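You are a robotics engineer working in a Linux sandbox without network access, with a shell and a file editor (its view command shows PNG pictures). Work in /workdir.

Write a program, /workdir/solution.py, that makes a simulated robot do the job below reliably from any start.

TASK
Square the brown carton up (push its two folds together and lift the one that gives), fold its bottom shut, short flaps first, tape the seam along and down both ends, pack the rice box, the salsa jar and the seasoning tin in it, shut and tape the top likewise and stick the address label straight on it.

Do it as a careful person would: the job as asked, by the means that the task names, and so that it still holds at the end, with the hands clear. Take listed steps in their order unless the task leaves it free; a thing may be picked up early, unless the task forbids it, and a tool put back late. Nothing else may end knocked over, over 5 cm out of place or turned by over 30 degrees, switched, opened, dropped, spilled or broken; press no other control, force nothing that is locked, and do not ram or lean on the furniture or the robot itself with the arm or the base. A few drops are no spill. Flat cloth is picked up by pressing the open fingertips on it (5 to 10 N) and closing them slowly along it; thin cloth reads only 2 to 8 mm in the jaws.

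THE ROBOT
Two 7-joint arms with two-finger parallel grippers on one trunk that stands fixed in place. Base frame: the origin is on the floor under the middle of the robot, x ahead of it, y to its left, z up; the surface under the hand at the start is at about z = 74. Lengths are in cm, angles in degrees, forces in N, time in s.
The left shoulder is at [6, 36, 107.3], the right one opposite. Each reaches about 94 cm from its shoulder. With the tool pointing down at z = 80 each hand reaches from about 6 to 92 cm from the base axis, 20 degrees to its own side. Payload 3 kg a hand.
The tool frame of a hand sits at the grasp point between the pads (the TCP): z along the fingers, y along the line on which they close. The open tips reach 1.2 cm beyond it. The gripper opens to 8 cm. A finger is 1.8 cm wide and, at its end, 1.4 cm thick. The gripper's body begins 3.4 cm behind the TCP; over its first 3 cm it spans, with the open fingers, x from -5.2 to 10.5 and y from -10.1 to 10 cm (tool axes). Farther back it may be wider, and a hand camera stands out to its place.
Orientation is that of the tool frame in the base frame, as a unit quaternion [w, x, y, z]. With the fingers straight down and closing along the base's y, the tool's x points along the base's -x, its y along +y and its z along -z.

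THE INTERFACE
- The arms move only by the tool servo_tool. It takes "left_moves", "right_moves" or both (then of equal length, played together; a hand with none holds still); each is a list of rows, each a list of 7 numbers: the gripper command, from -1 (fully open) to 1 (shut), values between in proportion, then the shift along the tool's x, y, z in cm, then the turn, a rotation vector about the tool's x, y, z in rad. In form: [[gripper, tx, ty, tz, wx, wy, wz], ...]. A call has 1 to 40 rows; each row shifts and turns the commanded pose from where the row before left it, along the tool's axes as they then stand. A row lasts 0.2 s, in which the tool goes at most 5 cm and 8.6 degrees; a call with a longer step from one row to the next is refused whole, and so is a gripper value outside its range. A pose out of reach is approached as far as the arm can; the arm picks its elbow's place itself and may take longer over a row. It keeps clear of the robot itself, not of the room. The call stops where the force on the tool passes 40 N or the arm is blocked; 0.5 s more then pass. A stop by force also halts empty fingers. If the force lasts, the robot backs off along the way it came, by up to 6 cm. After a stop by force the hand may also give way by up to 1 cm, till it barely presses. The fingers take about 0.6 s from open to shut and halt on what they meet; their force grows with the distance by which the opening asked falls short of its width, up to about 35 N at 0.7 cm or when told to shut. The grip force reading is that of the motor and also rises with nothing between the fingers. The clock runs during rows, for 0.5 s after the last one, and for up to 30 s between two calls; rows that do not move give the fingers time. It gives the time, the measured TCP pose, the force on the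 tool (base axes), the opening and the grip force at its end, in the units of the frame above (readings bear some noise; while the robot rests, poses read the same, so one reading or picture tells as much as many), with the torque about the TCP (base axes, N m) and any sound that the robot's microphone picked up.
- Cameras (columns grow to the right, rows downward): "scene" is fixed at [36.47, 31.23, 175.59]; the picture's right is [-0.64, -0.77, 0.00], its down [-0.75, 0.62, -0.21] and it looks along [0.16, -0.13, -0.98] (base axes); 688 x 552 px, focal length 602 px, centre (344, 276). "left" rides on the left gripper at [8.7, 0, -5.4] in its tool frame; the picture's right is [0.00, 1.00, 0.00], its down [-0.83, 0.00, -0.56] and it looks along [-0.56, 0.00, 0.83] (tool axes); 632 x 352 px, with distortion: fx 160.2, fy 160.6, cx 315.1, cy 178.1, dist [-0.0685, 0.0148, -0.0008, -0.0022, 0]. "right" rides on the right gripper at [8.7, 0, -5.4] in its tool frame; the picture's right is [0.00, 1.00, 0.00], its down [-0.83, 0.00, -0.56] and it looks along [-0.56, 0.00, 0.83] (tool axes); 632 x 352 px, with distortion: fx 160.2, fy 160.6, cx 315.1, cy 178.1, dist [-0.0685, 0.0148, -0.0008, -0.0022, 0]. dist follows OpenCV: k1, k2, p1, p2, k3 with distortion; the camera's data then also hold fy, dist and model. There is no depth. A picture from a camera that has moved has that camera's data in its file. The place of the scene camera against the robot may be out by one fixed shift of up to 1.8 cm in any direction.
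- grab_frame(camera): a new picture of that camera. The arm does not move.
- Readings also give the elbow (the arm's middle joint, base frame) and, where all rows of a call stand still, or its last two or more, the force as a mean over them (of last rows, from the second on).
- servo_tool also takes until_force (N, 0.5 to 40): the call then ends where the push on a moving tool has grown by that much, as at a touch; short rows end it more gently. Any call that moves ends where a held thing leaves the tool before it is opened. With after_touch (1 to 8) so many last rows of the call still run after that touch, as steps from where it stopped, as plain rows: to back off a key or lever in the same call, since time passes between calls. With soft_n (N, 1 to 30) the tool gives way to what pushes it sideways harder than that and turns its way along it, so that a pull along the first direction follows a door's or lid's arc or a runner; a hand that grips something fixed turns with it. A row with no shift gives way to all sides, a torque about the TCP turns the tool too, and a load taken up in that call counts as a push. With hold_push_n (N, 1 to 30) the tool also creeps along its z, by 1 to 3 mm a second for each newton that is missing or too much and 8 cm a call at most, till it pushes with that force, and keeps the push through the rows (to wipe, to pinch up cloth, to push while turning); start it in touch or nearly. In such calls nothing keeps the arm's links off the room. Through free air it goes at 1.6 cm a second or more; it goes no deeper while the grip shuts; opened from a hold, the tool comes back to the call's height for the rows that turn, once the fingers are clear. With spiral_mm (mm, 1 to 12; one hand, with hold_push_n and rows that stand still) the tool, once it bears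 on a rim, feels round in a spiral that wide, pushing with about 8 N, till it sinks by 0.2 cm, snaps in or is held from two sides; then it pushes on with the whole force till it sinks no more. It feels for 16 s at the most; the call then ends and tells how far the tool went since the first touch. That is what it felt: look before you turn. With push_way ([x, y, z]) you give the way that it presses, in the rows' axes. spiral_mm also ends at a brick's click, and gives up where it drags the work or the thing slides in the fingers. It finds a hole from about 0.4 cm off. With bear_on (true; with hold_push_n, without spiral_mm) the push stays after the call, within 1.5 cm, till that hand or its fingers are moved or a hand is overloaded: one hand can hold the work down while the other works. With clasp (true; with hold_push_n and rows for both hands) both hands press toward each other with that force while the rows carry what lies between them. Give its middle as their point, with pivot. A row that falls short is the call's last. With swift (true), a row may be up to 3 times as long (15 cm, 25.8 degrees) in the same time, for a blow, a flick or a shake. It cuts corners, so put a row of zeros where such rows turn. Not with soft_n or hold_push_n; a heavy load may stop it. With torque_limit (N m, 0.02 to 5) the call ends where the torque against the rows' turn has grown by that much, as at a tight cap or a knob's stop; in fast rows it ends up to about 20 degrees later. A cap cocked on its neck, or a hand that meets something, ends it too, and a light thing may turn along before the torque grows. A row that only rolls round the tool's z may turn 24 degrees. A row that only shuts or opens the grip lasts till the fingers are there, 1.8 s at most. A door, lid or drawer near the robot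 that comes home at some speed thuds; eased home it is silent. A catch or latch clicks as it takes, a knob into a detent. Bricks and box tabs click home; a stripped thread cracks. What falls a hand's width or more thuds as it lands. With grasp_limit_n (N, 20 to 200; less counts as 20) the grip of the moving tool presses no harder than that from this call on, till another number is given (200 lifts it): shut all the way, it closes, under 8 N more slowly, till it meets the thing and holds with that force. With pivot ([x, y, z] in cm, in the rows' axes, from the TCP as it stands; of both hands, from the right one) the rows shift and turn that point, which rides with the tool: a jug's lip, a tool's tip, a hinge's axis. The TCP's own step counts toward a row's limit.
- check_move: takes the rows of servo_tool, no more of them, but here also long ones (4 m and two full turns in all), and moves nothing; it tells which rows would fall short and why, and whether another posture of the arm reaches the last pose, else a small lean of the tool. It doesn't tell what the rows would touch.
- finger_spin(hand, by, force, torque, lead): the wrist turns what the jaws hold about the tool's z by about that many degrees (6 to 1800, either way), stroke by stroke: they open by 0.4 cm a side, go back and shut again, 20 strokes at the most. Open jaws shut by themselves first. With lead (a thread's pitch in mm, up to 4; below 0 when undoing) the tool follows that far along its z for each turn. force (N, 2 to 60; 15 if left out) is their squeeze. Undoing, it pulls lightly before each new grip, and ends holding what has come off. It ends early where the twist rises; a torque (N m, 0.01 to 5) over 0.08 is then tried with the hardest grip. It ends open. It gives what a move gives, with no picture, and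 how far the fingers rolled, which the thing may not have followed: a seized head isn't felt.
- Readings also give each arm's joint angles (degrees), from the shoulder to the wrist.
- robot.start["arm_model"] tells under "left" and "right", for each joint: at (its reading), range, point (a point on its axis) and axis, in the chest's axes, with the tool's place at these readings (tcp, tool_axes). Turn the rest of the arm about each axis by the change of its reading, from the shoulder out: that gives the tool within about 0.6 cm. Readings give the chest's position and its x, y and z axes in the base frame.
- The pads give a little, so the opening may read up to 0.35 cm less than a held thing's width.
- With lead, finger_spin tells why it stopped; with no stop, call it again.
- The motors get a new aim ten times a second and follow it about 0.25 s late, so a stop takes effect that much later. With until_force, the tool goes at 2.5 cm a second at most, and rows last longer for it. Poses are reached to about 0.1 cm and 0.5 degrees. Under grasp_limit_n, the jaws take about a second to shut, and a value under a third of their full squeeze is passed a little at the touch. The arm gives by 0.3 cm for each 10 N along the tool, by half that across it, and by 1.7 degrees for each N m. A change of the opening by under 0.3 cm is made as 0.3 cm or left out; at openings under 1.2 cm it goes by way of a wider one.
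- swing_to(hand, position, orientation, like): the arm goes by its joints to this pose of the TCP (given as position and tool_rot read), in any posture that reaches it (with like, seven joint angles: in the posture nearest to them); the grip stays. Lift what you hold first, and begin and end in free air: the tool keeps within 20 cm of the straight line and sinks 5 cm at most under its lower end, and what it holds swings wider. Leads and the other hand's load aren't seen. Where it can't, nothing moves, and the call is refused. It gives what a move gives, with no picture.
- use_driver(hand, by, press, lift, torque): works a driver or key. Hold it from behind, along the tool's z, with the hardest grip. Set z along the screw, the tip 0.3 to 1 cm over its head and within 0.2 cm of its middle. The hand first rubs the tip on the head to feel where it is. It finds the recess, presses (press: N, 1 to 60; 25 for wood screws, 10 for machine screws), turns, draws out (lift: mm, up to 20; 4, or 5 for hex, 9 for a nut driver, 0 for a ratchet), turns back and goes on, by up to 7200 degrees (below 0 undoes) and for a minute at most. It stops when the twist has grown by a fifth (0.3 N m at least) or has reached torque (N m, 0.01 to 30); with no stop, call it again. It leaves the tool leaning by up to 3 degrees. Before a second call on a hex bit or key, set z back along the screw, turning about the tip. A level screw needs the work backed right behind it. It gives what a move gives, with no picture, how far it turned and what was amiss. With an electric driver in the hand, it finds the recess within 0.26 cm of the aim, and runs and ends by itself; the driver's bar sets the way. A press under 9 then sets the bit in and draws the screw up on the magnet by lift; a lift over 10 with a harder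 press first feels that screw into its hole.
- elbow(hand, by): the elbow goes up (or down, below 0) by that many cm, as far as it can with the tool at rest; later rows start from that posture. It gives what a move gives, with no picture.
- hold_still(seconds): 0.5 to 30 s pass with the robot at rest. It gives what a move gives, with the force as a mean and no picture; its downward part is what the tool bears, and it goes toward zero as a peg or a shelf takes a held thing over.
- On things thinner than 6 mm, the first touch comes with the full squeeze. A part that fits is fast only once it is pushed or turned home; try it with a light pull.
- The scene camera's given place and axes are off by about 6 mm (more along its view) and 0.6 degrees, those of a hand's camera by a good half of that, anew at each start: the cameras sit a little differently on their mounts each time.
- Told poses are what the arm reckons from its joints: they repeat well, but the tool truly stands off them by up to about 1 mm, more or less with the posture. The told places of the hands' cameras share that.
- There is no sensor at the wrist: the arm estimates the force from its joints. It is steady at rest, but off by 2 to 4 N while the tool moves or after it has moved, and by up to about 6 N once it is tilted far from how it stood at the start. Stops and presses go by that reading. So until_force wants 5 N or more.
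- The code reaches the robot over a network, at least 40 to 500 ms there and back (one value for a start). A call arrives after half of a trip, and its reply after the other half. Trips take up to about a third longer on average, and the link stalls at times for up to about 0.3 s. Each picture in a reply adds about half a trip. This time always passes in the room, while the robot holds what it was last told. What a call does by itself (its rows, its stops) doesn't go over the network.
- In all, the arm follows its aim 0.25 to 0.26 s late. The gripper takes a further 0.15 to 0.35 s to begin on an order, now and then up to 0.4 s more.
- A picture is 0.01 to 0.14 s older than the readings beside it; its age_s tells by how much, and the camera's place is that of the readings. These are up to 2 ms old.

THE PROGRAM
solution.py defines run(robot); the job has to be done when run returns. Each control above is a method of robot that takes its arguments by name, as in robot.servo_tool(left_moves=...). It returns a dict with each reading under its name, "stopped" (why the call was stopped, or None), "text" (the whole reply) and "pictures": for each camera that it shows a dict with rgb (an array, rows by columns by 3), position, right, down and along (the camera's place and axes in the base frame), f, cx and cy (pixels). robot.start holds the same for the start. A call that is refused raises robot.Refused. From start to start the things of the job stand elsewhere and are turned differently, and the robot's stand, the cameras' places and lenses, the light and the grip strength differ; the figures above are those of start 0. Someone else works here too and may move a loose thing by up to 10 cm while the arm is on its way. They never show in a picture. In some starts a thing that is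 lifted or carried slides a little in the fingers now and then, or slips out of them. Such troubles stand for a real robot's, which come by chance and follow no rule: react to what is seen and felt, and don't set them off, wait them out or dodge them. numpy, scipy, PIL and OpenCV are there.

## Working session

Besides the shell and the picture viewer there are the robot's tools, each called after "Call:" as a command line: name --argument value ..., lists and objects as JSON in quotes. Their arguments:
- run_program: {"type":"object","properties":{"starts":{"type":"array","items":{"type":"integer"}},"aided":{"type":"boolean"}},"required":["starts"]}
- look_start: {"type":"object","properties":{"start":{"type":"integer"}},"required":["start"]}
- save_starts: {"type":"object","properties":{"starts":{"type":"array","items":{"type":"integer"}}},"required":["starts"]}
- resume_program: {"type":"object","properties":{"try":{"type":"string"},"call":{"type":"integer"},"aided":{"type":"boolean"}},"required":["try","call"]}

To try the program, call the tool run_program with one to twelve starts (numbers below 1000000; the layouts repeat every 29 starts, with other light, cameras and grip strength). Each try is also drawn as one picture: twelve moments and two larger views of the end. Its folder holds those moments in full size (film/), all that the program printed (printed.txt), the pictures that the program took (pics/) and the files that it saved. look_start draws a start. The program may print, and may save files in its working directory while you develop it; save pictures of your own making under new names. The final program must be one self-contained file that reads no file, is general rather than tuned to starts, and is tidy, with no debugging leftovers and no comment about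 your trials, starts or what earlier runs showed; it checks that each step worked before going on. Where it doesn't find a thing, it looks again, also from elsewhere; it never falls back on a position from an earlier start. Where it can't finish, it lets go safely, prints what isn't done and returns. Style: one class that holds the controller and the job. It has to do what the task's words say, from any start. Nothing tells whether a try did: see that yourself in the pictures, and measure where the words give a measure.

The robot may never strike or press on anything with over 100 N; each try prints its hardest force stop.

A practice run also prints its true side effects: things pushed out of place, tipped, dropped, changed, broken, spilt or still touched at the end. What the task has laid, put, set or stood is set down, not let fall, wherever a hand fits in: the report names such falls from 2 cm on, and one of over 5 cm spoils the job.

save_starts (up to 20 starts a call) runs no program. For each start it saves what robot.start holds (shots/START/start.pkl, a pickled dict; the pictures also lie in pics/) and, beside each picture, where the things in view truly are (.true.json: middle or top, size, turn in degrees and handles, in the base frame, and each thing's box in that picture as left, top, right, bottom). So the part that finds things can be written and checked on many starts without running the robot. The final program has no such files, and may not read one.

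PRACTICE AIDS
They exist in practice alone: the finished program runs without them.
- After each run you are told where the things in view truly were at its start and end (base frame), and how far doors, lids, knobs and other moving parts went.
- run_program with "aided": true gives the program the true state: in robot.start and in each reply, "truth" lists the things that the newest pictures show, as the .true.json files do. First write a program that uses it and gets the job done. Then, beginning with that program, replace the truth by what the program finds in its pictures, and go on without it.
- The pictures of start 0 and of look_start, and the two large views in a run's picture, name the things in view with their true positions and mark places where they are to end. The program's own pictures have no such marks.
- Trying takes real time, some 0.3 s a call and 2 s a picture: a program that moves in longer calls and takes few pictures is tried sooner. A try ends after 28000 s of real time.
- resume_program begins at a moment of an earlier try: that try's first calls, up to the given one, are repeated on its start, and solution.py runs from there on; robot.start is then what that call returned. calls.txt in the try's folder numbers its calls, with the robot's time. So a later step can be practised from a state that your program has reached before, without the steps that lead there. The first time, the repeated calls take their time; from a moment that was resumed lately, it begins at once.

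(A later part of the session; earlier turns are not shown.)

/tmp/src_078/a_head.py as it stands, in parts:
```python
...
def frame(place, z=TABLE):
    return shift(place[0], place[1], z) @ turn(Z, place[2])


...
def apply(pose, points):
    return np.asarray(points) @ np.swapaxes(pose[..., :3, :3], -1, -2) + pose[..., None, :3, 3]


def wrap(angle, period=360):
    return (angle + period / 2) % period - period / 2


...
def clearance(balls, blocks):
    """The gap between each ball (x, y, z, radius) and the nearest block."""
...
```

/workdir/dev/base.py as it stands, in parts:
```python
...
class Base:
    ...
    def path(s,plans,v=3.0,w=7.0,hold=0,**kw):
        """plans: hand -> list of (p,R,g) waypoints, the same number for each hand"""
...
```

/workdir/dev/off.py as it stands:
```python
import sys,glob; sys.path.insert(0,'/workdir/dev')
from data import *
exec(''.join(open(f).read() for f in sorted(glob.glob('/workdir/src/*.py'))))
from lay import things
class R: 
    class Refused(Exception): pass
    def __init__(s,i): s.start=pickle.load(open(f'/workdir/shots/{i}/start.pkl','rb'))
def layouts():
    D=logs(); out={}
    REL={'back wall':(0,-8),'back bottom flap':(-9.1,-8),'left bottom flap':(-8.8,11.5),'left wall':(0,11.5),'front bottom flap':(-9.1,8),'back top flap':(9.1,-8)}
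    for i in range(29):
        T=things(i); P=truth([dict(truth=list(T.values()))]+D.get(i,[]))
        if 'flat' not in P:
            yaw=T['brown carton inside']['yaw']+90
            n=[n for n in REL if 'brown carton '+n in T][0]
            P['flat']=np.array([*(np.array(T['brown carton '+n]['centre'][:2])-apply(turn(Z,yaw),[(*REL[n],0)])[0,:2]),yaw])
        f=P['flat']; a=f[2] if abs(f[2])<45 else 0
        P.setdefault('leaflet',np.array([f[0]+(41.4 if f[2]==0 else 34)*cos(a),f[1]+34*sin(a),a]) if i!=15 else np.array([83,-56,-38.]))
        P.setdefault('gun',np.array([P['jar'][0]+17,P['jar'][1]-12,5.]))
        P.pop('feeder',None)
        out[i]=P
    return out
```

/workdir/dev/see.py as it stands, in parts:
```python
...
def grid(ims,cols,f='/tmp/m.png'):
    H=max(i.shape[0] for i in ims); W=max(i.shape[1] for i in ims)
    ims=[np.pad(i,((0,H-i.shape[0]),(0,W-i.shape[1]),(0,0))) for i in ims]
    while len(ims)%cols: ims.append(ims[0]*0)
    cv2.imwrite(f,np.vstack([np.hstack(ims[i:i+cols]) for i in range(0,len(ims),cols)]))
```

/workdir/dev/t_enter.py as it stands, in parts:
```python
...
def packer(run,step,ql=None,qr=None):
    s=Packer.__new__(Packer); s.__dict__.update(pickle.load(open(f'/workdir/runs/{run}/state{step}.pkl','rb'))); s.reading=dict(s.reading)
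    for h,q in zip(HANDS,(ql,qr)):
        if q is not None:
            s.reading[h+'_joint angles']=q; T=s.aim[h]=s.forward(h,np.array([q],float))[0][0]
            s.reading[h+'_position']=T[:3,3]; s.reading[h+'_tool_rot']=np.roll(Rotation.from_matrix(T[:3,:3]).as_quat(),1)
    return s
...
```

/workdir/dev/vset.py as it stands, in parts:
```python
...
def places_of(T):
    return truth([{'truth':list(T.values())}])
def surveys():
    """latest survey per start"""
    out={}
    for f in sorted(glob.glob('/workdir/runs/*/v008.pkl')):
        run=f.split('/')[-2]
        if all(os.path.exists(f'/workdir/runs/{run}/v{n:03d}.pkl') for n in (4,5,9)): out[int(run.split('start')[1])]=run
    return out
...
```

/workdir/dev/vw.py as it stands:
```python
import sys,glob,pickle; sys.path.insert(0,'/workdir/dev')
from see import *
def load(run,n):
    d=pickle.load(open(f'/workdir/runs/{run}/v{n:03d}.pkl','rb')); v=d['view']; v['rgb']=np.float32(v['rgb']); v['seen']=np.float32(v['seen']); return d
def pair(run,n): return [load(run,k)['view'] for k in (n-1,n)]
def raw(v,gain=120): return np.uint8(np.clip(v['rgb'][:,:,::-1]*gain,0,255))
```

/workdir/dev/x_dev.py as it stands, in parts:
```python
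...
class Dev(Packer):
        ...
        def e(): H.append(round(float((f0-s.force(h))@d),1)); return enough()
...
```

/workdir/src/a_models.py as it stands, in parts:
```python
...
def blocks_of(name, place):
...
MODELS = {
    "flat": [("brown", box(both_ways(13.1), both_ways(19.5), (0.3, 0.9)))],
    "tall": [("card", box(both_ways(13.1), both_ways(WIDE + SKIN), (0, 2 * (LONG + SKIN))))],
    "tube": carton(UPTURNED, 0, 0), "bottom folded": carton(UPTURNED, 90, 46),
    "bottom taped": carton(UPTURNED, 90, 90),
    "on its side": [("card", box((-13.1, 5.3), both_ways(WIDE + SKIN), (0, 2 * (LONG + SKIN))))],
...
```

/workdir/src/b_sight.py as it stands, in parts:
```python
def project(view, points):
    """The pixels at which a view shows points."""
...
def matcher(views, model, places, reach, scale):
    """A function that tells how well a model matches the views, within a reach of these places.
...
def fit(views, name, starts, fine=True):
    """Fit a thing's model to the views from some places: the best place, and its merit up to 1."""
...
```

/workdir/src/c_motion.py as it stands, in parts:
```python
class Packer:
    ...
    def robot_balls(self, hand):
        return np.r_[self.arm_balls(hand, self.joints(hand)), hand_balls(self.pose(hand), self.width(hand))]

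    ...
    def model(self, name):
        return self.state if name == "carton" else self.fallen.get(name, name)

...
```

```bash
cd /workdir; ls runs/079_start44/film; dev/py - <<'E'
import sys; sys.path.insert(0,'dev')
from t_enter import *
np.set_printoptions(precision=1,suppress=True,linewidth=170)
s=packer('079_start44',13,[11,54,28,97,94,45,-151],[-30,37,7,118,62,77,-154])
print(s.places)
b=s.robot_balls('right'); print(b[4:14]); print(b[:,2].argmin(), (b[:,2]-b[:,3]).min())
for n in s.places: print(n, clearance(b,blocks_of(s.model(n),s.places[n])).min().round(1))
E
```

```text
00_0s.png
01_49s.png
02_90s.png
03_146s.png
04_208s.png
05_287s.png
06_398s.png
07_552s.png
08_764s.png
09_897s.png
10_1050s.png
11_1181s.png
{'carton': array([ 56.3, -26.1,  -2.9]), 'leaflet': array([ 91.6, -54.6, -30. ]), 'label': array([ 89.5, -13.9,  -9.7]), 'gun': array([ 38.8, -63.8, -12.7])}
[[ 26.6 -52.4 127.3   6.3]
 [ 30.7 -43.3 128.    6.3]
 [ 40.1 -52.5 120.8   6.2]
 [ 46.1 -53.2 114.8   5.8]
 [ 53.1 -53.6 111.5   3.8]
 [ 56.5 -54.2 106.5   3.8]
 [ 57.6 -55.1  99.3   5.2]
 [ 51.3 -55.6  96.5   5.2]
 [ 55.1 -55.1  87.8   4.7]
 [ 54.6 -61.7  90.1   4.7]]
29 73.95715371189506
carton 3.4
leaflet 18.3
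label 30.4
gun 6.4
```

View /workdir/runs/079_start44/film.png

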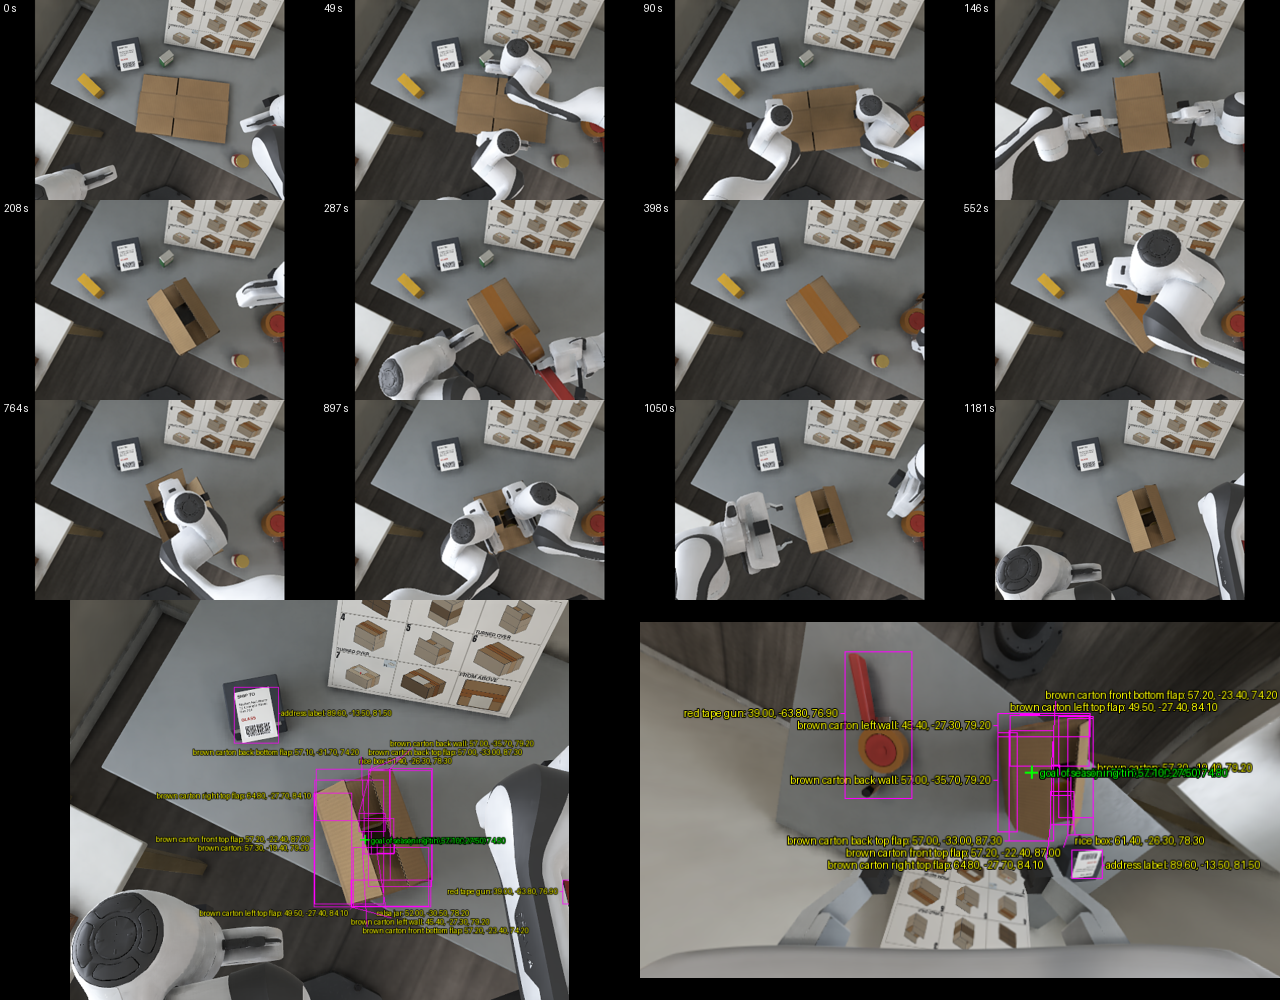

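```bash
cd /workdir; W=220 dev/lg 079_start32 1 | grep -v 'mv r\|mv l\|heard\|swing' | head -24; cat runs/079_start32/printed.txt | cut -c1-300; ls runs/079_start32/*.pkl | grep state
```

```text
[13 t30] STEP 1 square the carton up
[13 t30] chose [1.0, ([71.6, 15.7, 0.]), None] 1s
[17 t34] see flat [71.5 15.5 0.1] 0.77 moved [-0.1 -0.2 0.1] 
[22 t46] see flat [71.2 16.2 -1.4] 0.27 moved [-0.4 0.6 -1.5] [71.5, 24.0, 74.2] yaw -90.0 tilt 0 baW178 leW2 riW2
[27 t73] mv
[36 t96] see tall [71.7 17. -1.8] 0.79 moved [0.2 1.5 -1.9] [71.6, 24.8, 85.8] yaw -90.0 tilt 85 baW95 leW85 riW85
[36 t96] merits tall=0.79 flat=0.16
[36 t96] STEP 2 stand it on its top
[36 t96] chose [(1.4983516288927639), ([64., 14., 0.]), (1,)] 3s
[51 t136] see tube [64.7 13.7 -1.] 0.82 moved [0.7 -0.3 -1.] [64.5, 22.2, 87.1] yaw 180.0 tilt 90 baW90 leW90 riW90
[51 t136] see jar [73.1 -26.5 0.] 0.45 moved [12.1 -16.4 0.] err [12.15, -16.74] 0.0
[51 t136] merits tube=0.82 tall=0.66
[51 t136] STEP 3 fold its bottom
[67 t178] see bottom folded [64. 13.6 -1.] 0.86 moved [-0.6 -0.1 0.] [64.8, 21.9, 87.1] yaw 179.0 tilt 90 baB47 baW92 frB47 frT1 leB89 leW88 riB89 riW88
[67 t178] merits bottom folded=0.86 tube=0.46
[67 t178] STEP 4 tape its bottom
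[67 t178] chose [0, ([64. , 13.6, -1.]), None] 0s
[67 t178] TROUBLE RuntimeError('there is no room for it within reach') ['tape', 'take_gun', 'pick', 'choose', 'choose']
 l [55.6 33.4 118.2] F[1.2 -0.6 -3.6] q[-88 31 108 105 -25 94 31.] | r [50.4 -13.2 118.2] F[0.3 0.6 -1.9] q[-24 -8 47 107 8 88 16.] gap 26.2 15 27
[75 t190] see bottom folded [64. 13.6 -1.] 0.87 moved [-0. 0. 0.] [64.8, 21.9, 87.1] yaw 179.0 tilt 90 baB47 baW92 frB47 frT1 leB89 leW88 riB89 riW88
[75 t190] merits bottom taped=0.80 bottom folded=0.87
[75 t190] tape? [-10.5 18.3] False
[75 t190] NOT DONE
[75 t190] chose [0, ([64. , 13.6, -1.]), None] 0s
FAILED 4 tape its bottom there is no room for it within reach
4@67:there is no room for it within reach | 4@75:notdone | 4@75:there is no room for it within reach | 4@83:notdone | 4@83:there is no room for it within reach | 4@91:notdone | 4@91:there is no room for it within reach | 4@99:notdone
runs/079_start32/state0.pkl
runs/079_start32/state1.pkl
runs/079_start32/state2.pkl
runs/079_start32/state3.pkl
runs/079_start32/state4.pkl
runs/079_start32/state99.pkl
```

```bash
cd /workdir; cat src/b_sight.py | sed -n 1,215p; ls runs/079_start32 | grep '^v0[45]'; cat dev/vs.py
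```

```text
def project(view, points):
    """The pixels at which a view shows points."""
    local = apply(np.linalg.inv(view["eye"]), np.reshape(points, (-1, 3)))
    x, y = np.clip(local[:, :2] / np.maximum(local[:, 2:], 1e-3), -2.6, 2.6).T
    k1, k2, p1, p2, k3 = view["dist"]
    r2 = x * x + y * y
    gain = 1 + r2 * (k1 + r2 * (k2 + r2 * k3))
    u = view["cx"] + view["f"] * (x * gain + 2 * p1 * x * y + p2 * (r2 + 2 * x * x))
    v = view["cy"] + view["fy"] * (y * gain + 2 * p2 * x * y + p1 * (r2 + 2 * y * y))
    return np.stack([u, v], -1).reshape(np.shape(points)[:-1] + (2,)).astype(np.float32)


def sample(image, pixels):
    return cv2.remap(image, pixels, None, cv2.INTER_LINEAR)


def rays(view, pixels):
    lens = np.array([[view["f"], 0, view["cx"]], [0, view["fy"], view["cy"]], [0, 0, 1]])
    flat = cv2.undistortPoints(np.float64(pixels).reshape(-1, 1, 2), lens, np.float64(view["dist"]))[:, 0]
    out = np.c_[flat, np.ones(len(flat))] @ view["eye"][:3, :3].T
    return (out / np.linalg.norm(out, axis=1, keepdims=True)).reshape(np.shape(pixels)[:-1] + (3,))


def level(view, points, z):
    """Where the lines of sight to points cross the height z."""
    eye = view["eye"][:3, 3]
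    return eye[:2] + (points[:, :2] - eye[:2]) * (z - eye[2]) / np.minimum(points[:, 2:] - eye[2], -1e-3)


def make_view(picture, correction=(0, 0, 0)):
    eye = shift(*np.add(picture["position"], correction))
    eye[:3, :3] = np.column_stack([picture["right"], picture["down"], picture["along"]])
    return dict(picture, eye=eye, rgb=np.float32(picture["rgb"]))


def mount_error(picture, tool):
    """How far a hand's camera sits from its told place, by where the open fingers' dark pads end."""
    view = make_view(picture)
    light = np.log(cv2.GaussianBlur(view["rgb"].mean(2), (0, 0), 0.8) + 20)
    corners = np.array(PAD_EDGE)
    shares = np.linspace(0.1, 0.9, 9)[:, None, None]
    edge = (corners[:-1] + shares * np.diff(corners, axis=0)).reshape(-1, 3)
    edge = np.r_[edge, edge * (1, -1, 1)]
    outward = np.float32(np.sign(edge[:, 1:2]) * (1.6, 0))
    best = np.zeros(3)
    for step in (0.1, 0.02):
        errors = best + step * np.array(list(itertools.product(range(-11, 12), repeat=3)))
        pixels = project(view, apply(tool, edge - errors[:, None]))
        contrast = sample(light, pixels + outward) - sample(light, pixels - outward)
        best = errors[np.argmax(np.tanh(contrast / 0.7).sum(1))]
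    return best


def prepare_view(view, balls):
    """Mark what the robot hides, and scale the colours so that the table's grey becomes 1."""
    height, width = view["rgb"].shape[:2]
    sight = rays(view, np.dstack(np.meshgrid(np.arange(1.5, width, 4), np.arange(1.5, height, 4))))
    towards = balls[:, :3] - view["eye"][:3, 3]
    spare = (towards ** 2).sum(1) - (balls[:, 3] + 0.4) ** 2
    hidden = (sight @ towards[spare > 4].T > np.sqrt(spare[spare > 4])).any(-1) | (sight[..., 2] > -0.3)
    view["seen"] = cv2.resize(np.float32(~hidden), (width, height))
    colours = cv2.resize(view["rgb"], hidden.shape[::-1], interpolation=cv2.INTER_AREA)
    greys = colours[~hidden & (sight[..., 2] < -0.6)]
    greys = greys[(greys.min(1) > 0.78 * greys.max(1)) & (greys.mean(1) > 55)]
    if len(greys) > 50:
        view["rgb"] = view["rgb"] / np.float32(np.median(greys, 0))
    return view


def evidence(rgb, colours):
    """How well each pixel has one of the named colours, from -1 to 1."""
    hue, saturation, brightness = cv2.split(cv2.cvtColor(rgb, cv2.COLOR_RGB2HSV))
    best = np.full_like(hue, -1)
    for colour in colours.split():
        hues, saturations, values = COLOURS[colour]
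        value = brightness
        if colour == "silver":      # it is only a little brighter or warmer than the table next to it
            table = np.median(np.r_[rgb[(saturation < 0.2) & (brightness > 0.7)], [(1, 1, 1)]], 0)
            red, green, blue = cv2.split(cv2.GaussianBlur(rgb, (0, 0), 1.5) / table + 0.01)
            value = green * (red / blue) ** 3
        margins = [(saturation - saturations[0]) / 0.1, (saturations[1] - saturation) / 0.1,
                   (value - values[0]) / 0.2, (values[1] - value) / 0.15]
        if hues:
            margins.append((np.ptp(hues) / 2 - np.abs(wrap(hue - np.mean(hues)))) / 4)
        best = np.maximum(best, np.minimum(np.min(margins, 0), 0.2 if colour == "pale" else 1))
    return np.float32(best)


def outlines(view, model, place, z):
    pose = frame(place)
    return [level(view, apply(pose, points), z) for _, points in model]


def matcher(views, model, places, reach, scale):
    """A function that tells how well a model matches the views, within a reach of these places.

    Each view is laid out flat at the model's top, with `scale` pixels to the cm. The model is painted
    on it part by part, with a rim round it that should have none of the parts' first colours.
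    """
    z = TABLE + max(points[:, 2].max() for _, points in model)
    colours, sheets = list(dict(model)), []
    for view in views:
        cover = np.concatenate([np.concatenate(outlines(view, model, place, z)) for place in places])
        low, high = cover.min(0) - reach, cover.max(0) + reach
        xs, ys = np.meshgrid(*(np.arange(a, min(b, a + 120), 1 / scale) for a, b in zip(low, high)))
        pixels = project(view, np.dstack([xs, ys, np.full_like(xs, z)]))
        seen = sample(view["seen"], pixels)
        rgb = sample(view["rgb"], pixels) * (seen > 0)[..., None]
        rim = -np.max([evidence(rgb, colour.split()[0]) for colour in colours], 0)
        weight = 1 / np.sum((view["eye"][:3, 3] - (*places[0][:2], z)) ** 2)
        sheets.append((view, low, weight, seen, [rim * seen, *(evidence(rgb, colour) * seen for colour in colours)]))

    def match(place):
        """For the rim and for each colour: the evidence in it, the area that is seen, and its whole area."""
        totals = np.zeros((len(colours) + 1, 3))
        for view, low, weight, seen, maps in sheets:
            canvas = np.zeros(seen.shape, np.uint8)
            hulls = [cv2.convexHull(np.int32(np.round((outline - low) * scale * 16)))
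                     for outline in outlines(view, model, place, z)]
            cv2.polylines(canvas, hulls, True, 1, int(2 * RIM * scale), shift=4)
            for (colour, _), hull in zip(model, hulls):
                cv2.fillConvexPoly(canvas, hull, colours.index(colour) + 2, shift=4)
            for index, values in enumerate(maps):
                mask = cv2.compare(canvas, index + 1, cv2.CMP_EQ)
                area = weight * cv2.countNonZero(mask)
                totals[index] += area * cv2.mean(values, mask)[0], area * cv2.mean(seen, mask)[0], area
        return totals

    return match


def climb(score, place, steps, rounds):
    """Go uphill from a place, with steps that are halved so many times."""
    place, steps, best = np.array(place, float), np.array(steps, float), score(place)
    for _ in range(rounds):
        for _ in range(8):
            start = best
            for move in np.r_[np.diag(steps), -np.diag(steps)]:
                value = score(place + move) if move.any() else best
                if value > best:
                    place, best = place + move, value
            if best == start:
                break
        steps /= 2
    return place


def fit(views, name, starts, fine=True):
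    """Fit a thing's model to the views from some places: the best place, and its merit up to 1."""
    model = MODELS[name]
    size = np.ptp(np.concatenate([points for _, points in model])[:, :2], axis=0).max()
    lever = 0 if name == "jar" else 115 / size
    stages = [(4 + size / 6, 2 + 16 / size, 0.6 + size / 30, 3), (2.5, 4 + 60 / size, 0.3, 4)]
    if name == "tin" and fine:      # from afar it looks much the same when it stands crosswise
        starts = [starts[0], np.add(starts[0], (0, 0, 90))]
    for reach, scale, step, rounds in stages[:1 + fine]:
        match = matcher(views, model, starts, reach, scale)

        def score(place):
            totals = match(place).sum(0)
            return totals[0] / (totals[2] + 1e-9)

        starts = [climb(score, start, (step, step, step * lever), rounds) for start in sorted(starts, key=score)[-2:]]
    x, y, yaw = max(starts, key=score)
    totals = match((x, y, yaw))
    rim, body = totals[0], totals[1:].sum(0)
    parts = totals[1:, 0] / (totals[1:, 1] + 0.03 * body[2] + 1e-9)
    merit = (rim[0] / (rim[1] + 1e-9) + body[0] / (body[1] + 1e-9) + parts.min()) / 3
    return np.array([x, y, wrap(yaw)]), merit * min(1, 2.5 * body[1] / (body[2] + 1e-9))


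def search(views, name, centre, radius, blocks):
    """Fit a thing from patches within a radius and outside the blocks: the best place and its merit."""
    xs, ys = np.meshgrid(*(np.arange(c - radius, c + radius, 0.4) for c in centre[:2]))
    found = []
    for colours, points in MODELS[name]:
        colour = colours.split()[0]
        middle, expected = points.mean(0), cv2.contourArea(cv2.convexHull(np.float32(points[:, :2])))
        patches, tried = [], []
        for view in views if colour != "silver" else ():
            pixels = project(view, np.dstack([xs, ys, np.full_like(xs, TABLE + middle[2])]))
            mask = evidence(sample(view["rgb"], pixels), colour) * sample(view["seen"], pixels) > 0
            mask = cv2.morphologyEx(np.uint8(mask), cv2.MORPH_CLOSE, np.ones((3, 3), np.uint8))
            _, _, stats, centres = cv2.connectedComponentsWithStats(mask)
            patches += zip(np.abs(np.log(0.16 * stats[1:, 4] / expected)), (xs[0, 0], ys[0, 0]) + 0.4 * centres[1:])
        for misfit, spot in sorted(patches, key=lambda patch: patch[0]):
            free = 25 < np.linalg.norm(spot) < 115 and clearance(np.array([*spot, TABLE + 0.5, 0]), blocks) > 0
            if free and misfit < 2 and len(tried) < 10 and all(np.linalg.norm(spot - other) > 2 for other in tried):
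                tried.append(spot)
                found.append(fit(views, name, [(*spot - apply(turn(Z, yaw), [middle])[0, :2], yaw)
                                               for yaw in YAWS.get(name, range(0, 360, 20))], False))
    if not found:
        return None, -1
    return fit(views, name, [max(found, key=lambda item: item[1])[0]])


def flat_turn(views, place):
    """0 if the flat carton shows the slots between its flaps left of its middle, else 180."""
    xs, ys = np.meshgrid(np.r_[-12:-6:0.3, 6:12:0.3], np.arange(2, 5, 0.1))
    depths = []
    for yaw in (0, 180):
        points = apply(frame(place) @ turn(Z, yaw), np.dstack([xs, ys, np.full_like(xs, 0.9)]))
        lines = [sample(view["rgb"], project(view, points)).mean((1, 2)) for view in views]
        depths.append(sum(1 - line.min() / np.median(line) for line in lines))
    return 0 if depths[0] > depths[1] else 180


def shows_tape(views, pose, line):
    """Whether each point (x, z) of a line in the carton's frame is more orange than the card on both sides."""
    points = np.array([apply(pose, [(x, y, z) for y in (-1.2, -0.6, 0.6, 1.2, -5.5, -4.5, 4.5, 5.5)]) for x, z in line])
    found = np.zeros(len(line), bool)
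    for view in views:
        rgb = sample(view["rgb"], project(view, points)) + 0.02
v050.pkl
v051.pkl
from vw import *
# vs.py run:call[:name] ... -> /tmp/o.png, with the believed outline of the named thing
ims=[]
for a in sys.argv[1:]:
    run,n,*name=a.split(':'); d=load(run,int(n)); v=d['view']; im=np.ascontiguousarray(raw(v,130))
    for nm in name:
        model=d['state'] if nm=='carton' else nm
        if nm in d['places']:
            for _,pts in MODELS[model]: cv2.polylines(im,[cv2.convexHull(np.int32(project(v,apply(frame(d['places'][nm]),pts))*16))],True,(255,0,255),1,shift=4)
    cv2.putText(im,a,(3,13),0,0.45,(0,255,255),1); ims.append(im[:,40:590])
grid(ims,2)
```

```bash
cd /workdir; dev/py dev/vs.py 079_start32:50:jar:gun 079_start32:51:jar:gun; dev/py - <<'E'
import sys; sys.path.insert(0,'dev')
from vw import *
d=load('079_start32',51); print(d['places']); print({k:v['centre'] for k,v in d['T'].items() if 'carton' not in k})
E
```

```text
{'carton': array([64., 14.,  0.]), 'leaflet': array([113.37,  15.73,   0.  ]), 'gun': array([ 75.42, -18.26,   9.71]), 'label': array([82.28, 52.97,  0.96]), 'rice': array([68.66, 59.54, 44.52]), 'jar': array([ 61.08, -10.18,   0.  ]), 'tin': array([  59.71,   41.9 , -156.72])}
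{'rice box': [68.6, 59.7, 77.6], 'salsa jar': [61.0, -9.8, 77.5], 'seasoning tin': [59.7, 42.1, 77.7], 'address label': [82.0, 53.0, 81.5], 'red tape gun': [75.4, -18.1, 76.9], 'label feeder': [84.6, 53.0, 77.7]}
```

View /tmp/m.png

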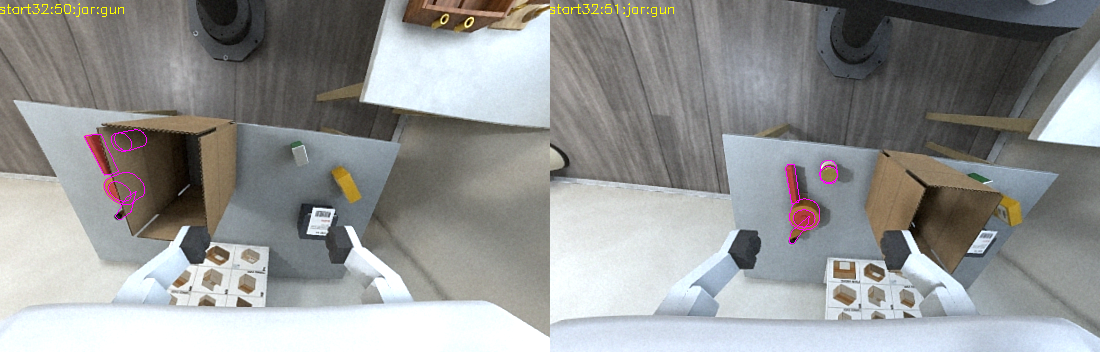

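```bash
cd /workdir; W=200 dev/lg 079_start47 4 | grep -v 'heard\|swing' | head -22; echo; W=200 dev/lg 079_start49 1 | grep -v 'heard\|swing' | head -24
```

```text
[104 t236] STEP 4 tape its bottom
[104 t236] chose [(0.04043302320859006), ([58., 12., 0.]), (18.2,)] 1s
[109 t250] mv l [58.8 26. 89.2] F[0.9 2.7 3.5] w7.99 r [57.8 -1.5 88.9] F[0.8 -0.7 2.3] w7.99
[110 t252] mv l [58.6 23.8 89.2] F[1.2 3.5 2.7] w7.99 r [57.9 0.8 88.9] F[0.1 -1.8 1.4] w7.99
[111 t255] mv l [58.7 22. 89.2] F[2.2 13.6 3.1] w7.99 r [58.1 2.5 88.9] F[-1.5 -12.1 2.7] w7.99
[112 t257] mv l [58.1 21.8 89.1] F[0.6 12.8 3.7] w7.99 r [58.2 2.3 88.9] F[0.4 -10.7 2.] w7.99
[113 t259] mv l [58. 25.2 89.1] F[1.8 2.3 3.] w7.99 r [58.1 -1.2 88.9] F[1. 0.3 1.2] w7.99
[114 t261] mv l [57.9 26.7 103.2] F[0.5 2.4 2.8] w7.99 r [58. -2.7 102.9] F[0.4 -1. 1.3] w7.99
[119 t266] see bottom folded [58. 12.2 -1.5] 0.88 moved [-0. 0.2 -1.5] [58.4, 20.3, 87.1] yaw 180.0 tilt 90 baB46 baT1 baW91 frB46 leB88 leW89 riB88 riW89
[119 t266] chose ['right', ([-1. , 0. , -0.3, -4. , -1.7, 2.6]), 2.2, 4.6] 0s
[124 t274] mv r [64.7 -25.8 86.4] F[0. 0.3 0.3] w4.59
[125 t274] see gun [68.8 -24.2 -2.8] -0.31 moved [0. 0. 0.] err [-0.19, -0.04] 0.2
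[127 t276] see gun [68.8 -24.2 -2.8] -0.31 moved [0. 0. 0.] err [-0.19, -0.04] 0.2
[132 t280] FOUND gun [68.9 -24.3 -3.] ([69.0, -24.2, 76.9], -3.0, 0)
[132 t280] chose ['right', ([-1. , 0. , -0.3, -4. , -1.7, 2.6]), 2.2, 4.6] 0s
[137 t289] mv r [64.7 -25.9 86.4] F[-0.1 0.5 0.7] w4.59
[138 t289] see gun [68.9 -24.3 -3.] -0.05 moved [0. 0. 0.] err [-0.11, -0.11] -0.0
[140 t291] see gun [68.9 -24.3 -3.] -0.31 moved [0. 0. 0.] err [-0.11, -0.11] -0.0
[145 t295] FOUND gun [68.8 -24.3 -2.8] ([69.0, -24.2, 76.9], -3.0, 0)
[145 t295] chose ['right', ([-1. , 0. , -0.3, -4. , -1.7, 2.6]), 2.2, 4.6] 0s
[150 t305] mv r [64.6 -25.8 86.3] F[0.2 -0.8 0.2] w4.59
[151 t305] see gun [68.8 -24.3 -2.8] -0.05 moved [0. 0. 0.] err [-0.19, -0.09] 0.2

[13 t25] STEP 1 square the carton up
[13 t25] chose [1.0, ([60.5, 14.1, -19.7]), None] 1s
[13 t25] chose ['left', ([-1. , 0. , 0. , 1.2, 0. , 6.6]), (4.0), (6.4)] 0s
[13 t25] chose [36. 36. 176.6] 0s
[13 t25] chose ['left', ([1. , -0. , 0. , -1.2, 0. , 6.6]), (4.0), (6.4)] 0s
[18 t34] mv l [71.4 38.1 88.4] F[0.3 -0.5 1.7] w6.39
[19 t34] see rice [70.1 37.9 176.7] 0.94 moved [-0. -0.2 0.1] err [-0.04, -0.0] -0.3
[20 t35] mv l [71.3 37.9 83.4] F[1.7 -1.1 0.] w6.39
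[21 t35] see rice [70. 37.9 177.1] 0.95 moved [-0. -0. 0.4] err [-0.08, -0.04] 0.1
[22 t36] mv l [71.3 37.8 82.7] F[1.2 -0.3 0.2] w6.39
[24 t38] see rice [70.1 37.9 177.1] 0.90 moved [0. 0. 0.] err [-0.04, -0.0] 0.1
[24 t38] chose ['left', ([1. , -0. , 0. , -1.2, 0. , 6.6]), (4.0), (6.4)] 0s
[30 t44] mv l [71.2 37.8 88.4] F[0.4 -0.9 -0.7] w6.39
[31 t44] see rice [70.1 37.9 176.7] 0.94 moved [0. -0. -0.4] err [-0.04, -0.04] -0.3
[32 t45] mv l [71.2 37.8 83.4] F[0.2 -1.3 -0.3] w6.39
[33 t45] see rice [70.1 37.9 176.7] 0.95 moved [0. 0. 0.] err [-0.0, -0.04] -0.3
[34 t47] mv l [71.2 37.8 82.7] F[0.4 -1.2 1.5] w6.39
[36 t48] see rice [70. 37.9 177.1] 0.90 moved [-0.1 0. 0.4] err [-0.09, -0.04] 0.1
[36 t48] chose ['left', ([1. , -0. , 0. , -1.2, 0. , 6.6]), (4.0), (6.4)] 0s
[42 t55] mv l [71.2 37.7 88.3] F[1.4 -1.3 1.1] w6.39
[43 t55] see rice [70. 37.9 177.1] 0.94 moved [0. 0. 0.] err [-0.05, -0.0] 0.1
[44 t56] mv l [71.3 37.8 83.3] F[1.1 -0.9 -0.1] w6.39
[45 t56] see rice [70. 37.9 176.7] 0.95 moved [0. -0. -0.4] err [-0.05, -0.04] -0.3
[46 t57] mv l [71.4 37.8 82.7] F[0.6 -2.3 0.] w6.39
```

```bash
cd /workdir; dev/py dev/vs.py 079_start47:125:gun 079_start47:127:gun 079_start49:21:rice:label 079_start49:24:rice:label; grep -n '^ *22\b' runs/079_start49/calls.txt | cut -c1-400; dev/py - <<'E'
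import sys; sys.path.insert(0,'dev')
from vw import *
d=load('079_start49',21); print(d['places'])
E
```

```text
22:22 36.4 s servo_tool
{'carton': array([ 60.47,  14.11, -19.72]), 'leaflet': array([98.24, 11.  , -0.27]), 'gun': array([ 60.66, -23.18,  10.43]), 'label': array([ 27.9 ,  55.37, -80.77]), 'rice': array([ 70.06,  37.9 , 176.7 ]), 'jar': array([ 46.17, -15.06,   0.  ]), 'tin': array([  45.57,   49.05, -146.92])}
```

View /tmp/m.png

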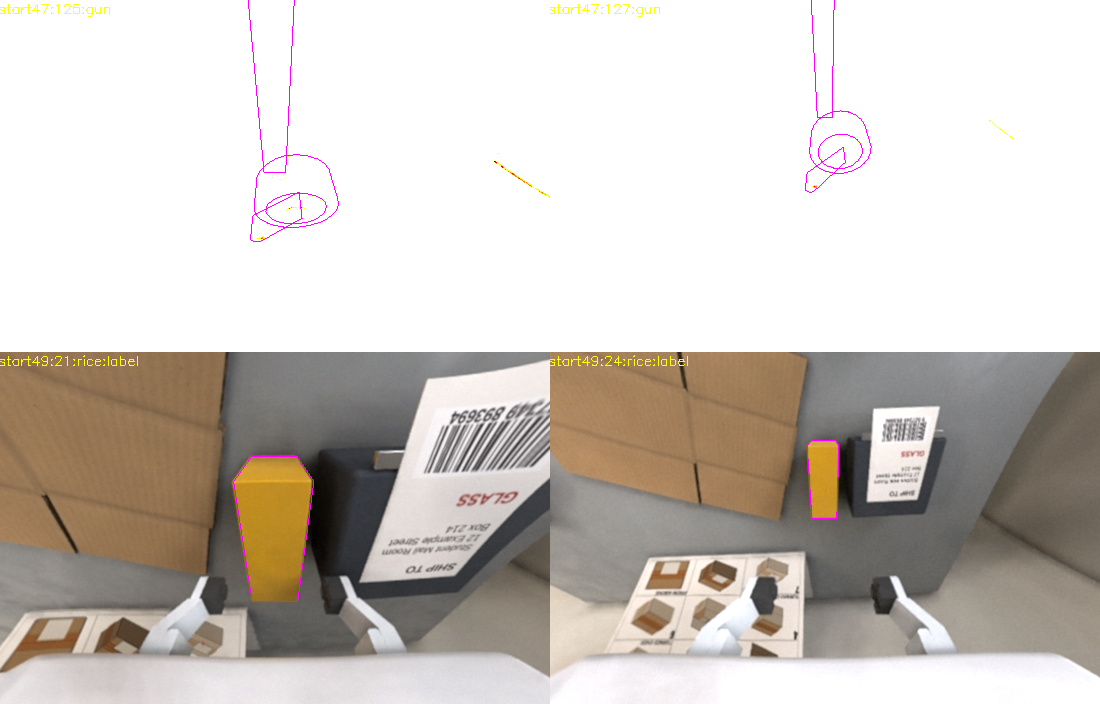

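```bash
cd /workdir; cat dev/vw.py; dev/py - <<'E'
import sys; sys.path.insert(0,'dev')
from vw import *
ims=[]
for n in (125,127):
    v=load('079_start47',n)['view']; r=np.float32(v['rgb']); print(r.max(), np.median(r.reshape(-1,3),0)); ims.append(np.uint8(np.clip(r,0,255))[:,40:590])
for n in (4,5):
    d=load('079_start49',n); v=d['view']; im=np.ascontiguousarray(raw(v,130))
    for _,pts in MODELS['label']: cv2.polylines(im,[cv2.convexHull(np.int32(project(v,apply(frame((27.9,55.37,-80.77)),pts))*16))],True,(255,0,255),1,shift=4)
    ims.append(im[:,40:590])
print(d['T']['address label'])
grid(ims,2)
E
```

```text
import sys,glob,pickle; sys.path.insert(0,'/workdir/dev')
from see import *
def load(run,n):
    d=pickle.load(open(f'/workdir/runs/{run}/v{n:03d}.pkl','rb')); v=d['view']; v['rgb']=np.float32(v['rgb']); v['seen']=np.float32(v['seen']); return d
def pair(run,n): return [load(run,k)['view'] for k in (n-1,n)]
def raw(v,gain=120): return np.uint8(np.clip(v['rgb'][:,:,::-1]*gain,0,255))
101.0 [53. 50. 47.]
101.0 [55. 51. 47.]
{'name': 'address label', 'centre': [67.0, 48.0, 81.5], 'size': [7.6, 11.4, 0.0], 'yaw': -90.0, 'tilt': 0, 'foot_top_z': [81.4, 81.6]}
```

View /tmp/m.png

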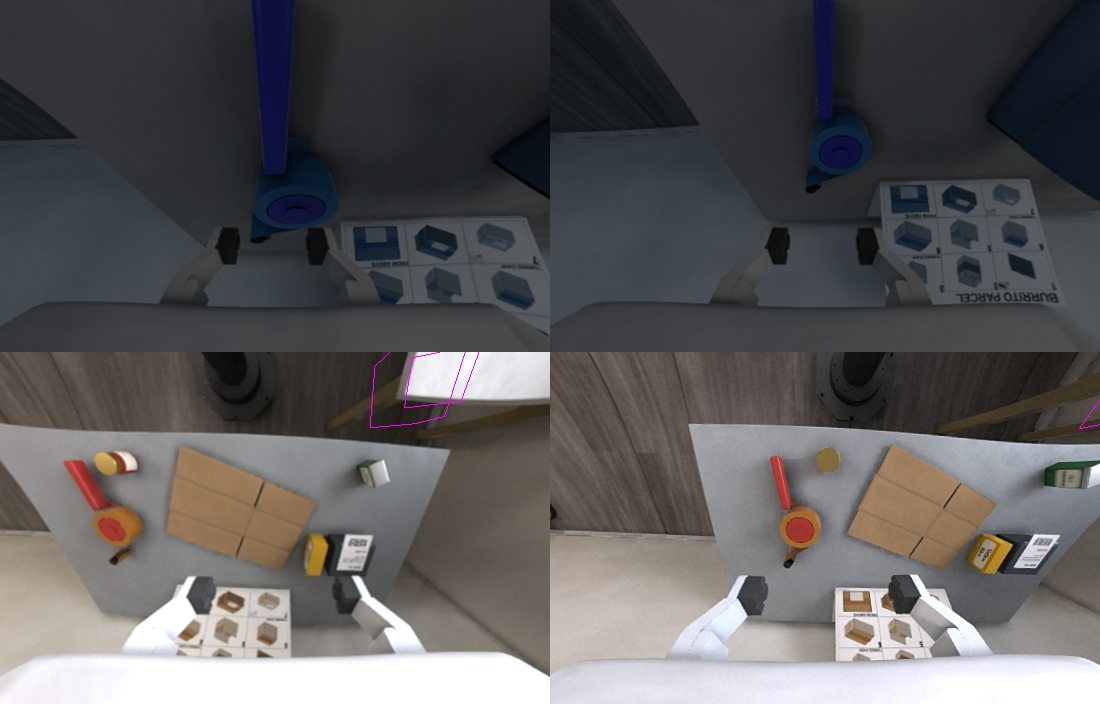

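```bash
cd /workdir; sed -n 215,263p src/b_sight.py; cat dev/t_survey.py; dev/py - <<'E'
import sys; sys.path.insert(0,'dev')
from vw import *
V=pair('079_start49',5)
for p in ((27.9,55.37,-80.77),(67,48,0)): print(fit(V,'label',[p]),fit(V,'label',[p],False))
E
```

```text
        rgb = sample(view["rgb"], project(view, points)) + 0.02
        tint = np.log(rgb[..., 0] / rgb[..., 2])
        found |= np.median(tint[:, :4], 1) - np.median(tint[:, 4:], 1) > 0.09
    return found.all()


def filling(views, pose):
    """The area in which the open carton shows something other than card."""
    xs, ys = np.meshgrid(np.arange(-10, 10, 0.25), np.arange(-6.5, 6.5, 0.25))
    areas = []
    for view in views:
        rgb = sample(view["rgb"], project(view, apply(pose, np.dstack([xs, ys, np.full_like(xs, 7.5)]))))
        hue, saturation, brightness = cv2.split(cv2.cvtColor(cv2.GaussianBlur(rgb, (0, 0), 1.2), cv2.COLOR_RGB2HSV))
        other = (np.abs(wrap(hue - np.percentile(hue, 25))) > 5) | (saturation < 0.6 * np.median(saturation))
        areas.append(np.sum(other & (brightness > np.percentile(brightness, 30))) / 16)
    return np.mean(areas)


def table_edge(views, points, angles):
    """The table's edge beyond the points in one of some directions: (direction, distance), or None."""
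    best, found = 0.45, None
    for angle in angles:
        local = apply(turn(Z, -angle), points)
        along, out = np.meshgrid(np.linspace(local[:, 1].min(), local[:, 1].max(), 80), local[:, 0].max() + np.arange(-5, 30, 0.5))
        grid = apply(turn(Z, angle), np.dstack([out, along, np.full_like(out, TABLE)]))
        steps, seen = 0, 0
        for view in views:
            pixels = project(view, grid)
            rgb, shown = np.log(sample(view["rgb"], pixels) + 0.1), sample(view["seen"], pixels) > 0.99
            shown = shown[:-3] & shown[3:]
            grey = (np.ptp(rgb[:-3], axis=-1) < 0.25) & (np.abs(rgb[:-3].mean(-1)) < 0.6)
            steps += (shown * grey * np.minimum(np.abs(rgb[3:] - rgb[:-3]).max(-1) / 0.3, 1) ** 2).sum(1)
            seen += shown.sum(1)
        scores = np.convolve(steps / (seen + 10), np.ones(3) / 3, "same")
        if scores.max() > best:
            best, found = scores.max(), (angle, out[scores.argmax(), 0] + 0.75)
    return found


def table_of(views, places):
    """The table as half planes (a, b, c) with ax + by + c < 0; where no edge is seen, the things bound it."""
    points = np.concatenate([apply(frame(place), points) for name, place in places.items() if name != "leaflet"
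                             for _, points in MODELS[name]])
    near = table_edge(views, points, np.degrees(np.arctan2(*-places["flat"][1::-1])) + np.arange(-50, 50))
    if near is None:
        return ConvexHull(points[:, :2]).equations
    edges = [table_edge(views, points, [angle]) or (angle, apply(turn(Z, -angle), points)[:, 0].max())
             for angle in near[0] + np.arange(0, 360, 90)]
    return np.array([(cos(angle), sin(angle), -distance) for angle, distance in edges])
from vset import *
import time
from multiprocessing import Pool
cv2.setNumThreads(1)
PER={'flat':180,'rice':180,'tin':180,'jar':1e-6}
S=surveys()
def job(s):
    run=S[s]; d=load(run,9); P={**{('flat' if k=='carton' else k):v for k,v in load(run,13 if os.path.exists(f'/workdir/runs/{run}/v013.pkl') else 9)['places'].items()},**places_of(d['T'])}; V=pair(run,5)+pair(run,9); o={}
    places={'flat':P['flat']}
    for k in (sys.argv[1:] or THINGS):
        blocks=[b for n,p in places.items() for b in blocks_of(n,p)]
        t=time.time(); p,m=search(V,k,P['flat'],62,blocks); t=time.time()-t
        mt=fit(V,k,[P[k]])[1] if k in P else 0
        if p is None: o[k]=[9,9,9,m,mt,t]; continue
        places[k]=p
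        e=p-P[k] if k in P else p*0; e[2]=wrap(e[2],PER.get(k,360)); o[k]=[*e,m,mt,t]
    return o
R=dict(zip(S,Pool(2).map(job,S)))
for k in (sys.argv[1:] or THINGS):
    A=np.array([r[k] for r in R.values()]); bad=[(s,np.round(r[k][:5],2).tolist()) for s,r in R.items() if (np.hypot(*r[k][:2])>.9 or abs(r[k][2])>6) and k!='leaflet']
    print(f'{k:8} mad',np.median(np.abs(A[:,:3]),0),'merit',np.sort(A[:,3])[:6],np.median(A[:,3]).round(2),'t %.1f'%A[:,5].max(),bad)
(array([ 27.44,  54.84, -79.81]), np.float64(0.5492467895424628)) (array([ 27.36,  55.1 , -78.6 ]), np.float64(0.5363236077509738))
(array([66.84, 48.11,  2.22]), np.float64(0.25400436245878044)) (array([66.73, 48.  ,  4.35]), np.float64(0.26667930788195227))
```

```bash
cd /workdir; cat dev/vset.py; cat dev/mkset.py; cat dev/t_fit.py; cat dev/ev.py; cat dev/see.py | head -30
```

```text
from vw import *
import re,os
TN={'rice':'rice box','jar':'salsa jar','tin':'seasoning tin','gun':'red tape gun','label':'address label','leaflet':'leaflet'}
def places_of(T):
    return truth([{'truth':list(T.values())}])
def surveys():
    """latest survey per start"""
    out={}
    for f in sorted(glob.glob('/workdir/runs/*/v008.pkl')):
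        run=f.split('/')[-2]
        if all(os.path.exists(f'/workdir/runs/{run}/v{n:03d}.pkl') for n in (4,5,9)): out[int(run.split('start')[1])]=run
    return out
if __name__=='__main__':
    print(surveys())
    print(sorted(logs()))
from vset import *
# collect (run, call, name, true place) where the thing stands on the table in view
out=[]
for f in sorted(glob.glob('/workdir/runs/0[5-9]*/v*.pkl')):
    run,n=f.split('/')[-2],int(f.split('/v')[-1][:-4])
    try: d=load(run,n)
    except Exception: continue
    if 'hand' not in d: continue
    P=places_of(d['T']); v=d['view']
    for k in ('rice','jar','tin'):
        t=d['T'].get(TN[k])
        if not t or k not in d['places'] or abs(t['centre'][2]-77.6)>0.4 or np.linalg.norm(d['places'][k][:2]-P[k][:2])>1.5: continue
        pts=apply(frame(P[k]),np.concatenate([p for _,p in MODELS[k]]))
        if sample(v['seen'],project(v,pts[None])).mean()<0.8: continue
        dist=np.linalg.norm(v['eye'][:3,3]-(*P[k][:2],81))
        if dist<60: out.append((run,n,k,P[k],round(dist),d['state']))
pickle.dump(out,open('/tmp/set.pkl','wb'))
import collections; print(collections.Counter((o[2],o[4]//10*10) for o in out))
from vset import *
import collections
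from multiprocessing import Pool
cv2.setNumThreads(1)
SET=pickle.load(open('/tmp/set.pkl','rb')); PER={'rice':180,'tin':180,'jar':1e-6}
seen=collections.Counter(); SUB=[]
for o in SET[::-1]:
    key=(o[0].split('start')[1],o[2],o[4]//8,tuple(np.round(o[3][:2]/5)))
    seen[key]+=1
    if seen[key]<=(2 if o[4]<30 else 1) and o[2] in (sys.argv[1:] or PER): SUB.append(o)
def job(o):
    run,n,k,p,dist,st=o; v=load(run,n)['view']; r=np.random.default_rng(n)
    q,m=fit([v],k,[p+r.normal(0,1,3)*(.5,.5,5)]); e=q-p; e[2]=wrap(e[2],PER[k]); return [np.hypot(*e[:2]),abs(e[2]),m]
R=np.array(Pool(2).map(job,SUB))
for k in sys.argv[1:] or PER:
  for near in (True,False):
    I=[i for i,o in enumerate(SUB) if o[2]==k and (o[4]<30)==near]; A=R[I]
    print(k,'near' if near else 'far',len(I),'err',np.percentile(A[:,0],[50,90]),'yaw',np.percentile(A[:,1],[50,90]),'merit',np.percentile(A[:,2],[0,5,25,50]))
    print('   bad',[f'{SUB[i][0][:3]}_{SUB[i][0][9:]}:{SUB[i][1]} {R[i]}' for i in I if R[i,0]>(.6 if near else 1.3) or R[i,1]>(7 if near else 20) or R[i,2]<.15][:14])
from vset import *
# ev.py name start... : overlay and evidence in the second survey pair
name=sys.argv[1]; S=surveys(); ims=[]
for s in map(int,sys.argv[2:]):
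    run=S[s]; P=places_of(load(run,9)['T']); 
    for v in pair(run,9):
        ims.append(overlay(v,name,P[name],8,10))
        for c,_ in MODELS[name]: ims.append(overlay(v,name,P[name],8,10,c))
grid(ims,2*(1+len(MODELS[name])))
import sys; sys.path.insert(0,'/workdir/dev')
from data import *
for f in ('a_head','a_models','b_sight'): exec(open(f'/workdir/src/{f}.py').read())
def views(L,tag,cal=True):
    out=[]
    for e in L:
        if e['tag']==tag and e['cam']!='scene':
            h=e['cam']; T=e['pose'][h]
            f=[x for x in L if x['cam']==h][0]
            if 'err' not in f: f['err']=mount_error(f['pic'],f['pose'][h])
            out.append(prepare_view(make_view(e['pic'],T[:3,:3]@f['err']*cal),np.r_[e['balls']['left'],e['balls']['right']]))
    return out
def overlay(view,name,place,half=10,S=16,ev=None,z=None):
    model=MODELS[name]; z=z or TABLE+max(p[:,2].max() for _,p in model)
    c=np.concatenate(outlines(view,model,place,z)); c=(c.min(0)+c.max(0))/2
    xs,ys=np.meshgrid(c[0]+np.arange(-half,half,1/S),c[1]+np.arange(-half,half,1/S))
    px=project(view,np.dstack([xs,ys,np.full_like(xs,z)])); rgb=sample(view['rgb'],px); seen=sample(view['seen'],px)
    im=np.uint8(np.clip(rgb[:,:,::-1]*120*(.6+.4*seen[...,None]),0,255))
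    if ev: im=np.uint8(127+127*evidence(rgb,ev)*seen)[...,None].repeat(3,2)
    im=np.ascontiguousarray(im)
    for o in outlines(view,model,place,z): cv2.polylines(im,[cv2.convexHull(np.int32((o-c+half)*S*16))],True,(255,255,0),1,shift=4)
    return im[::-1]
def grid(ims,cols,f='/tmp/m.png'):
    H=max(i.shape[0] for i in ims); W=max(i.shape[1] for i in ims)
    ims=[np.pad(i,((0,H-i.shape[0]),(0,W-i.shape[1]),(0,0))) for i in ims]
    while len(ims)%cols: ims.append(ims[0]*0)
    cv2.imwrite(f,np.vstack([np.hstack(ims[i:i+cols]) for i in range(0,len(ims),cols)]))
```

```bash
cd /workdir; cat > dev/t_label.py <<'E'
from vset import *
S=surveys(); print(len(S))
out=[]
for s,run in S.items():
    P=places_of(load(run,9)['T']); V=pair(run,9)
    if 'label' not in P: continue
    p,m=fit(V,'label',[P['label']]); t=matcher(V,MODELS['label'],[p],2.5,8)(p); e=p-P['label']; e[2]=wrap(e[2])
    out.append((round(m,2),s,(t[:,0]/(t[:,1]+1e-9)).round(2).tolist(),e.round(1).tolist()))
out.sort(); print(*out[:9],out[len(out)//2],sep='\n')
E
dev/py dev/t_label.py | sed 's/np.float64//g'; dev/py dev/ev.py label 49 47 41
```

```text
32
((0.29), 0, [-0.32, 0.85, 0.5], [0.0, 0.1, 0.3])
((0.29), 15, [-0.49, 0.82, 0.65], [0.3, -0.0, 1.0])
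((0.29), 48, [-0.24, 0.84, 0.45], [-0.2, 0.3, 0.6])
((0.3), 12, [-0.11, 0.82, 0.39], [0.0, -0.1, 0.0])
((0.3), 32, [-0.44, 0.87, 0.59], [0.1, -0.1, 0.0])
((0.35), 49, [0.02, 0.5, 0.55], [0.0, 0.0, 0.0])
((0.39), 19, [0.02, 0.63, 0.57], [0.1, 0.0, 0.0])
((0.41), 10, [0.48, 0.29, 0.64], [0.0, 0.0, 0.0])
((0.42), 22, [0.06, 0.59, 0.7], [-0.2, -0.1, 0.0])
((0.48), 29, [0.09, 0.76, 0.66], [0.0, -0.1, -0.3])
```

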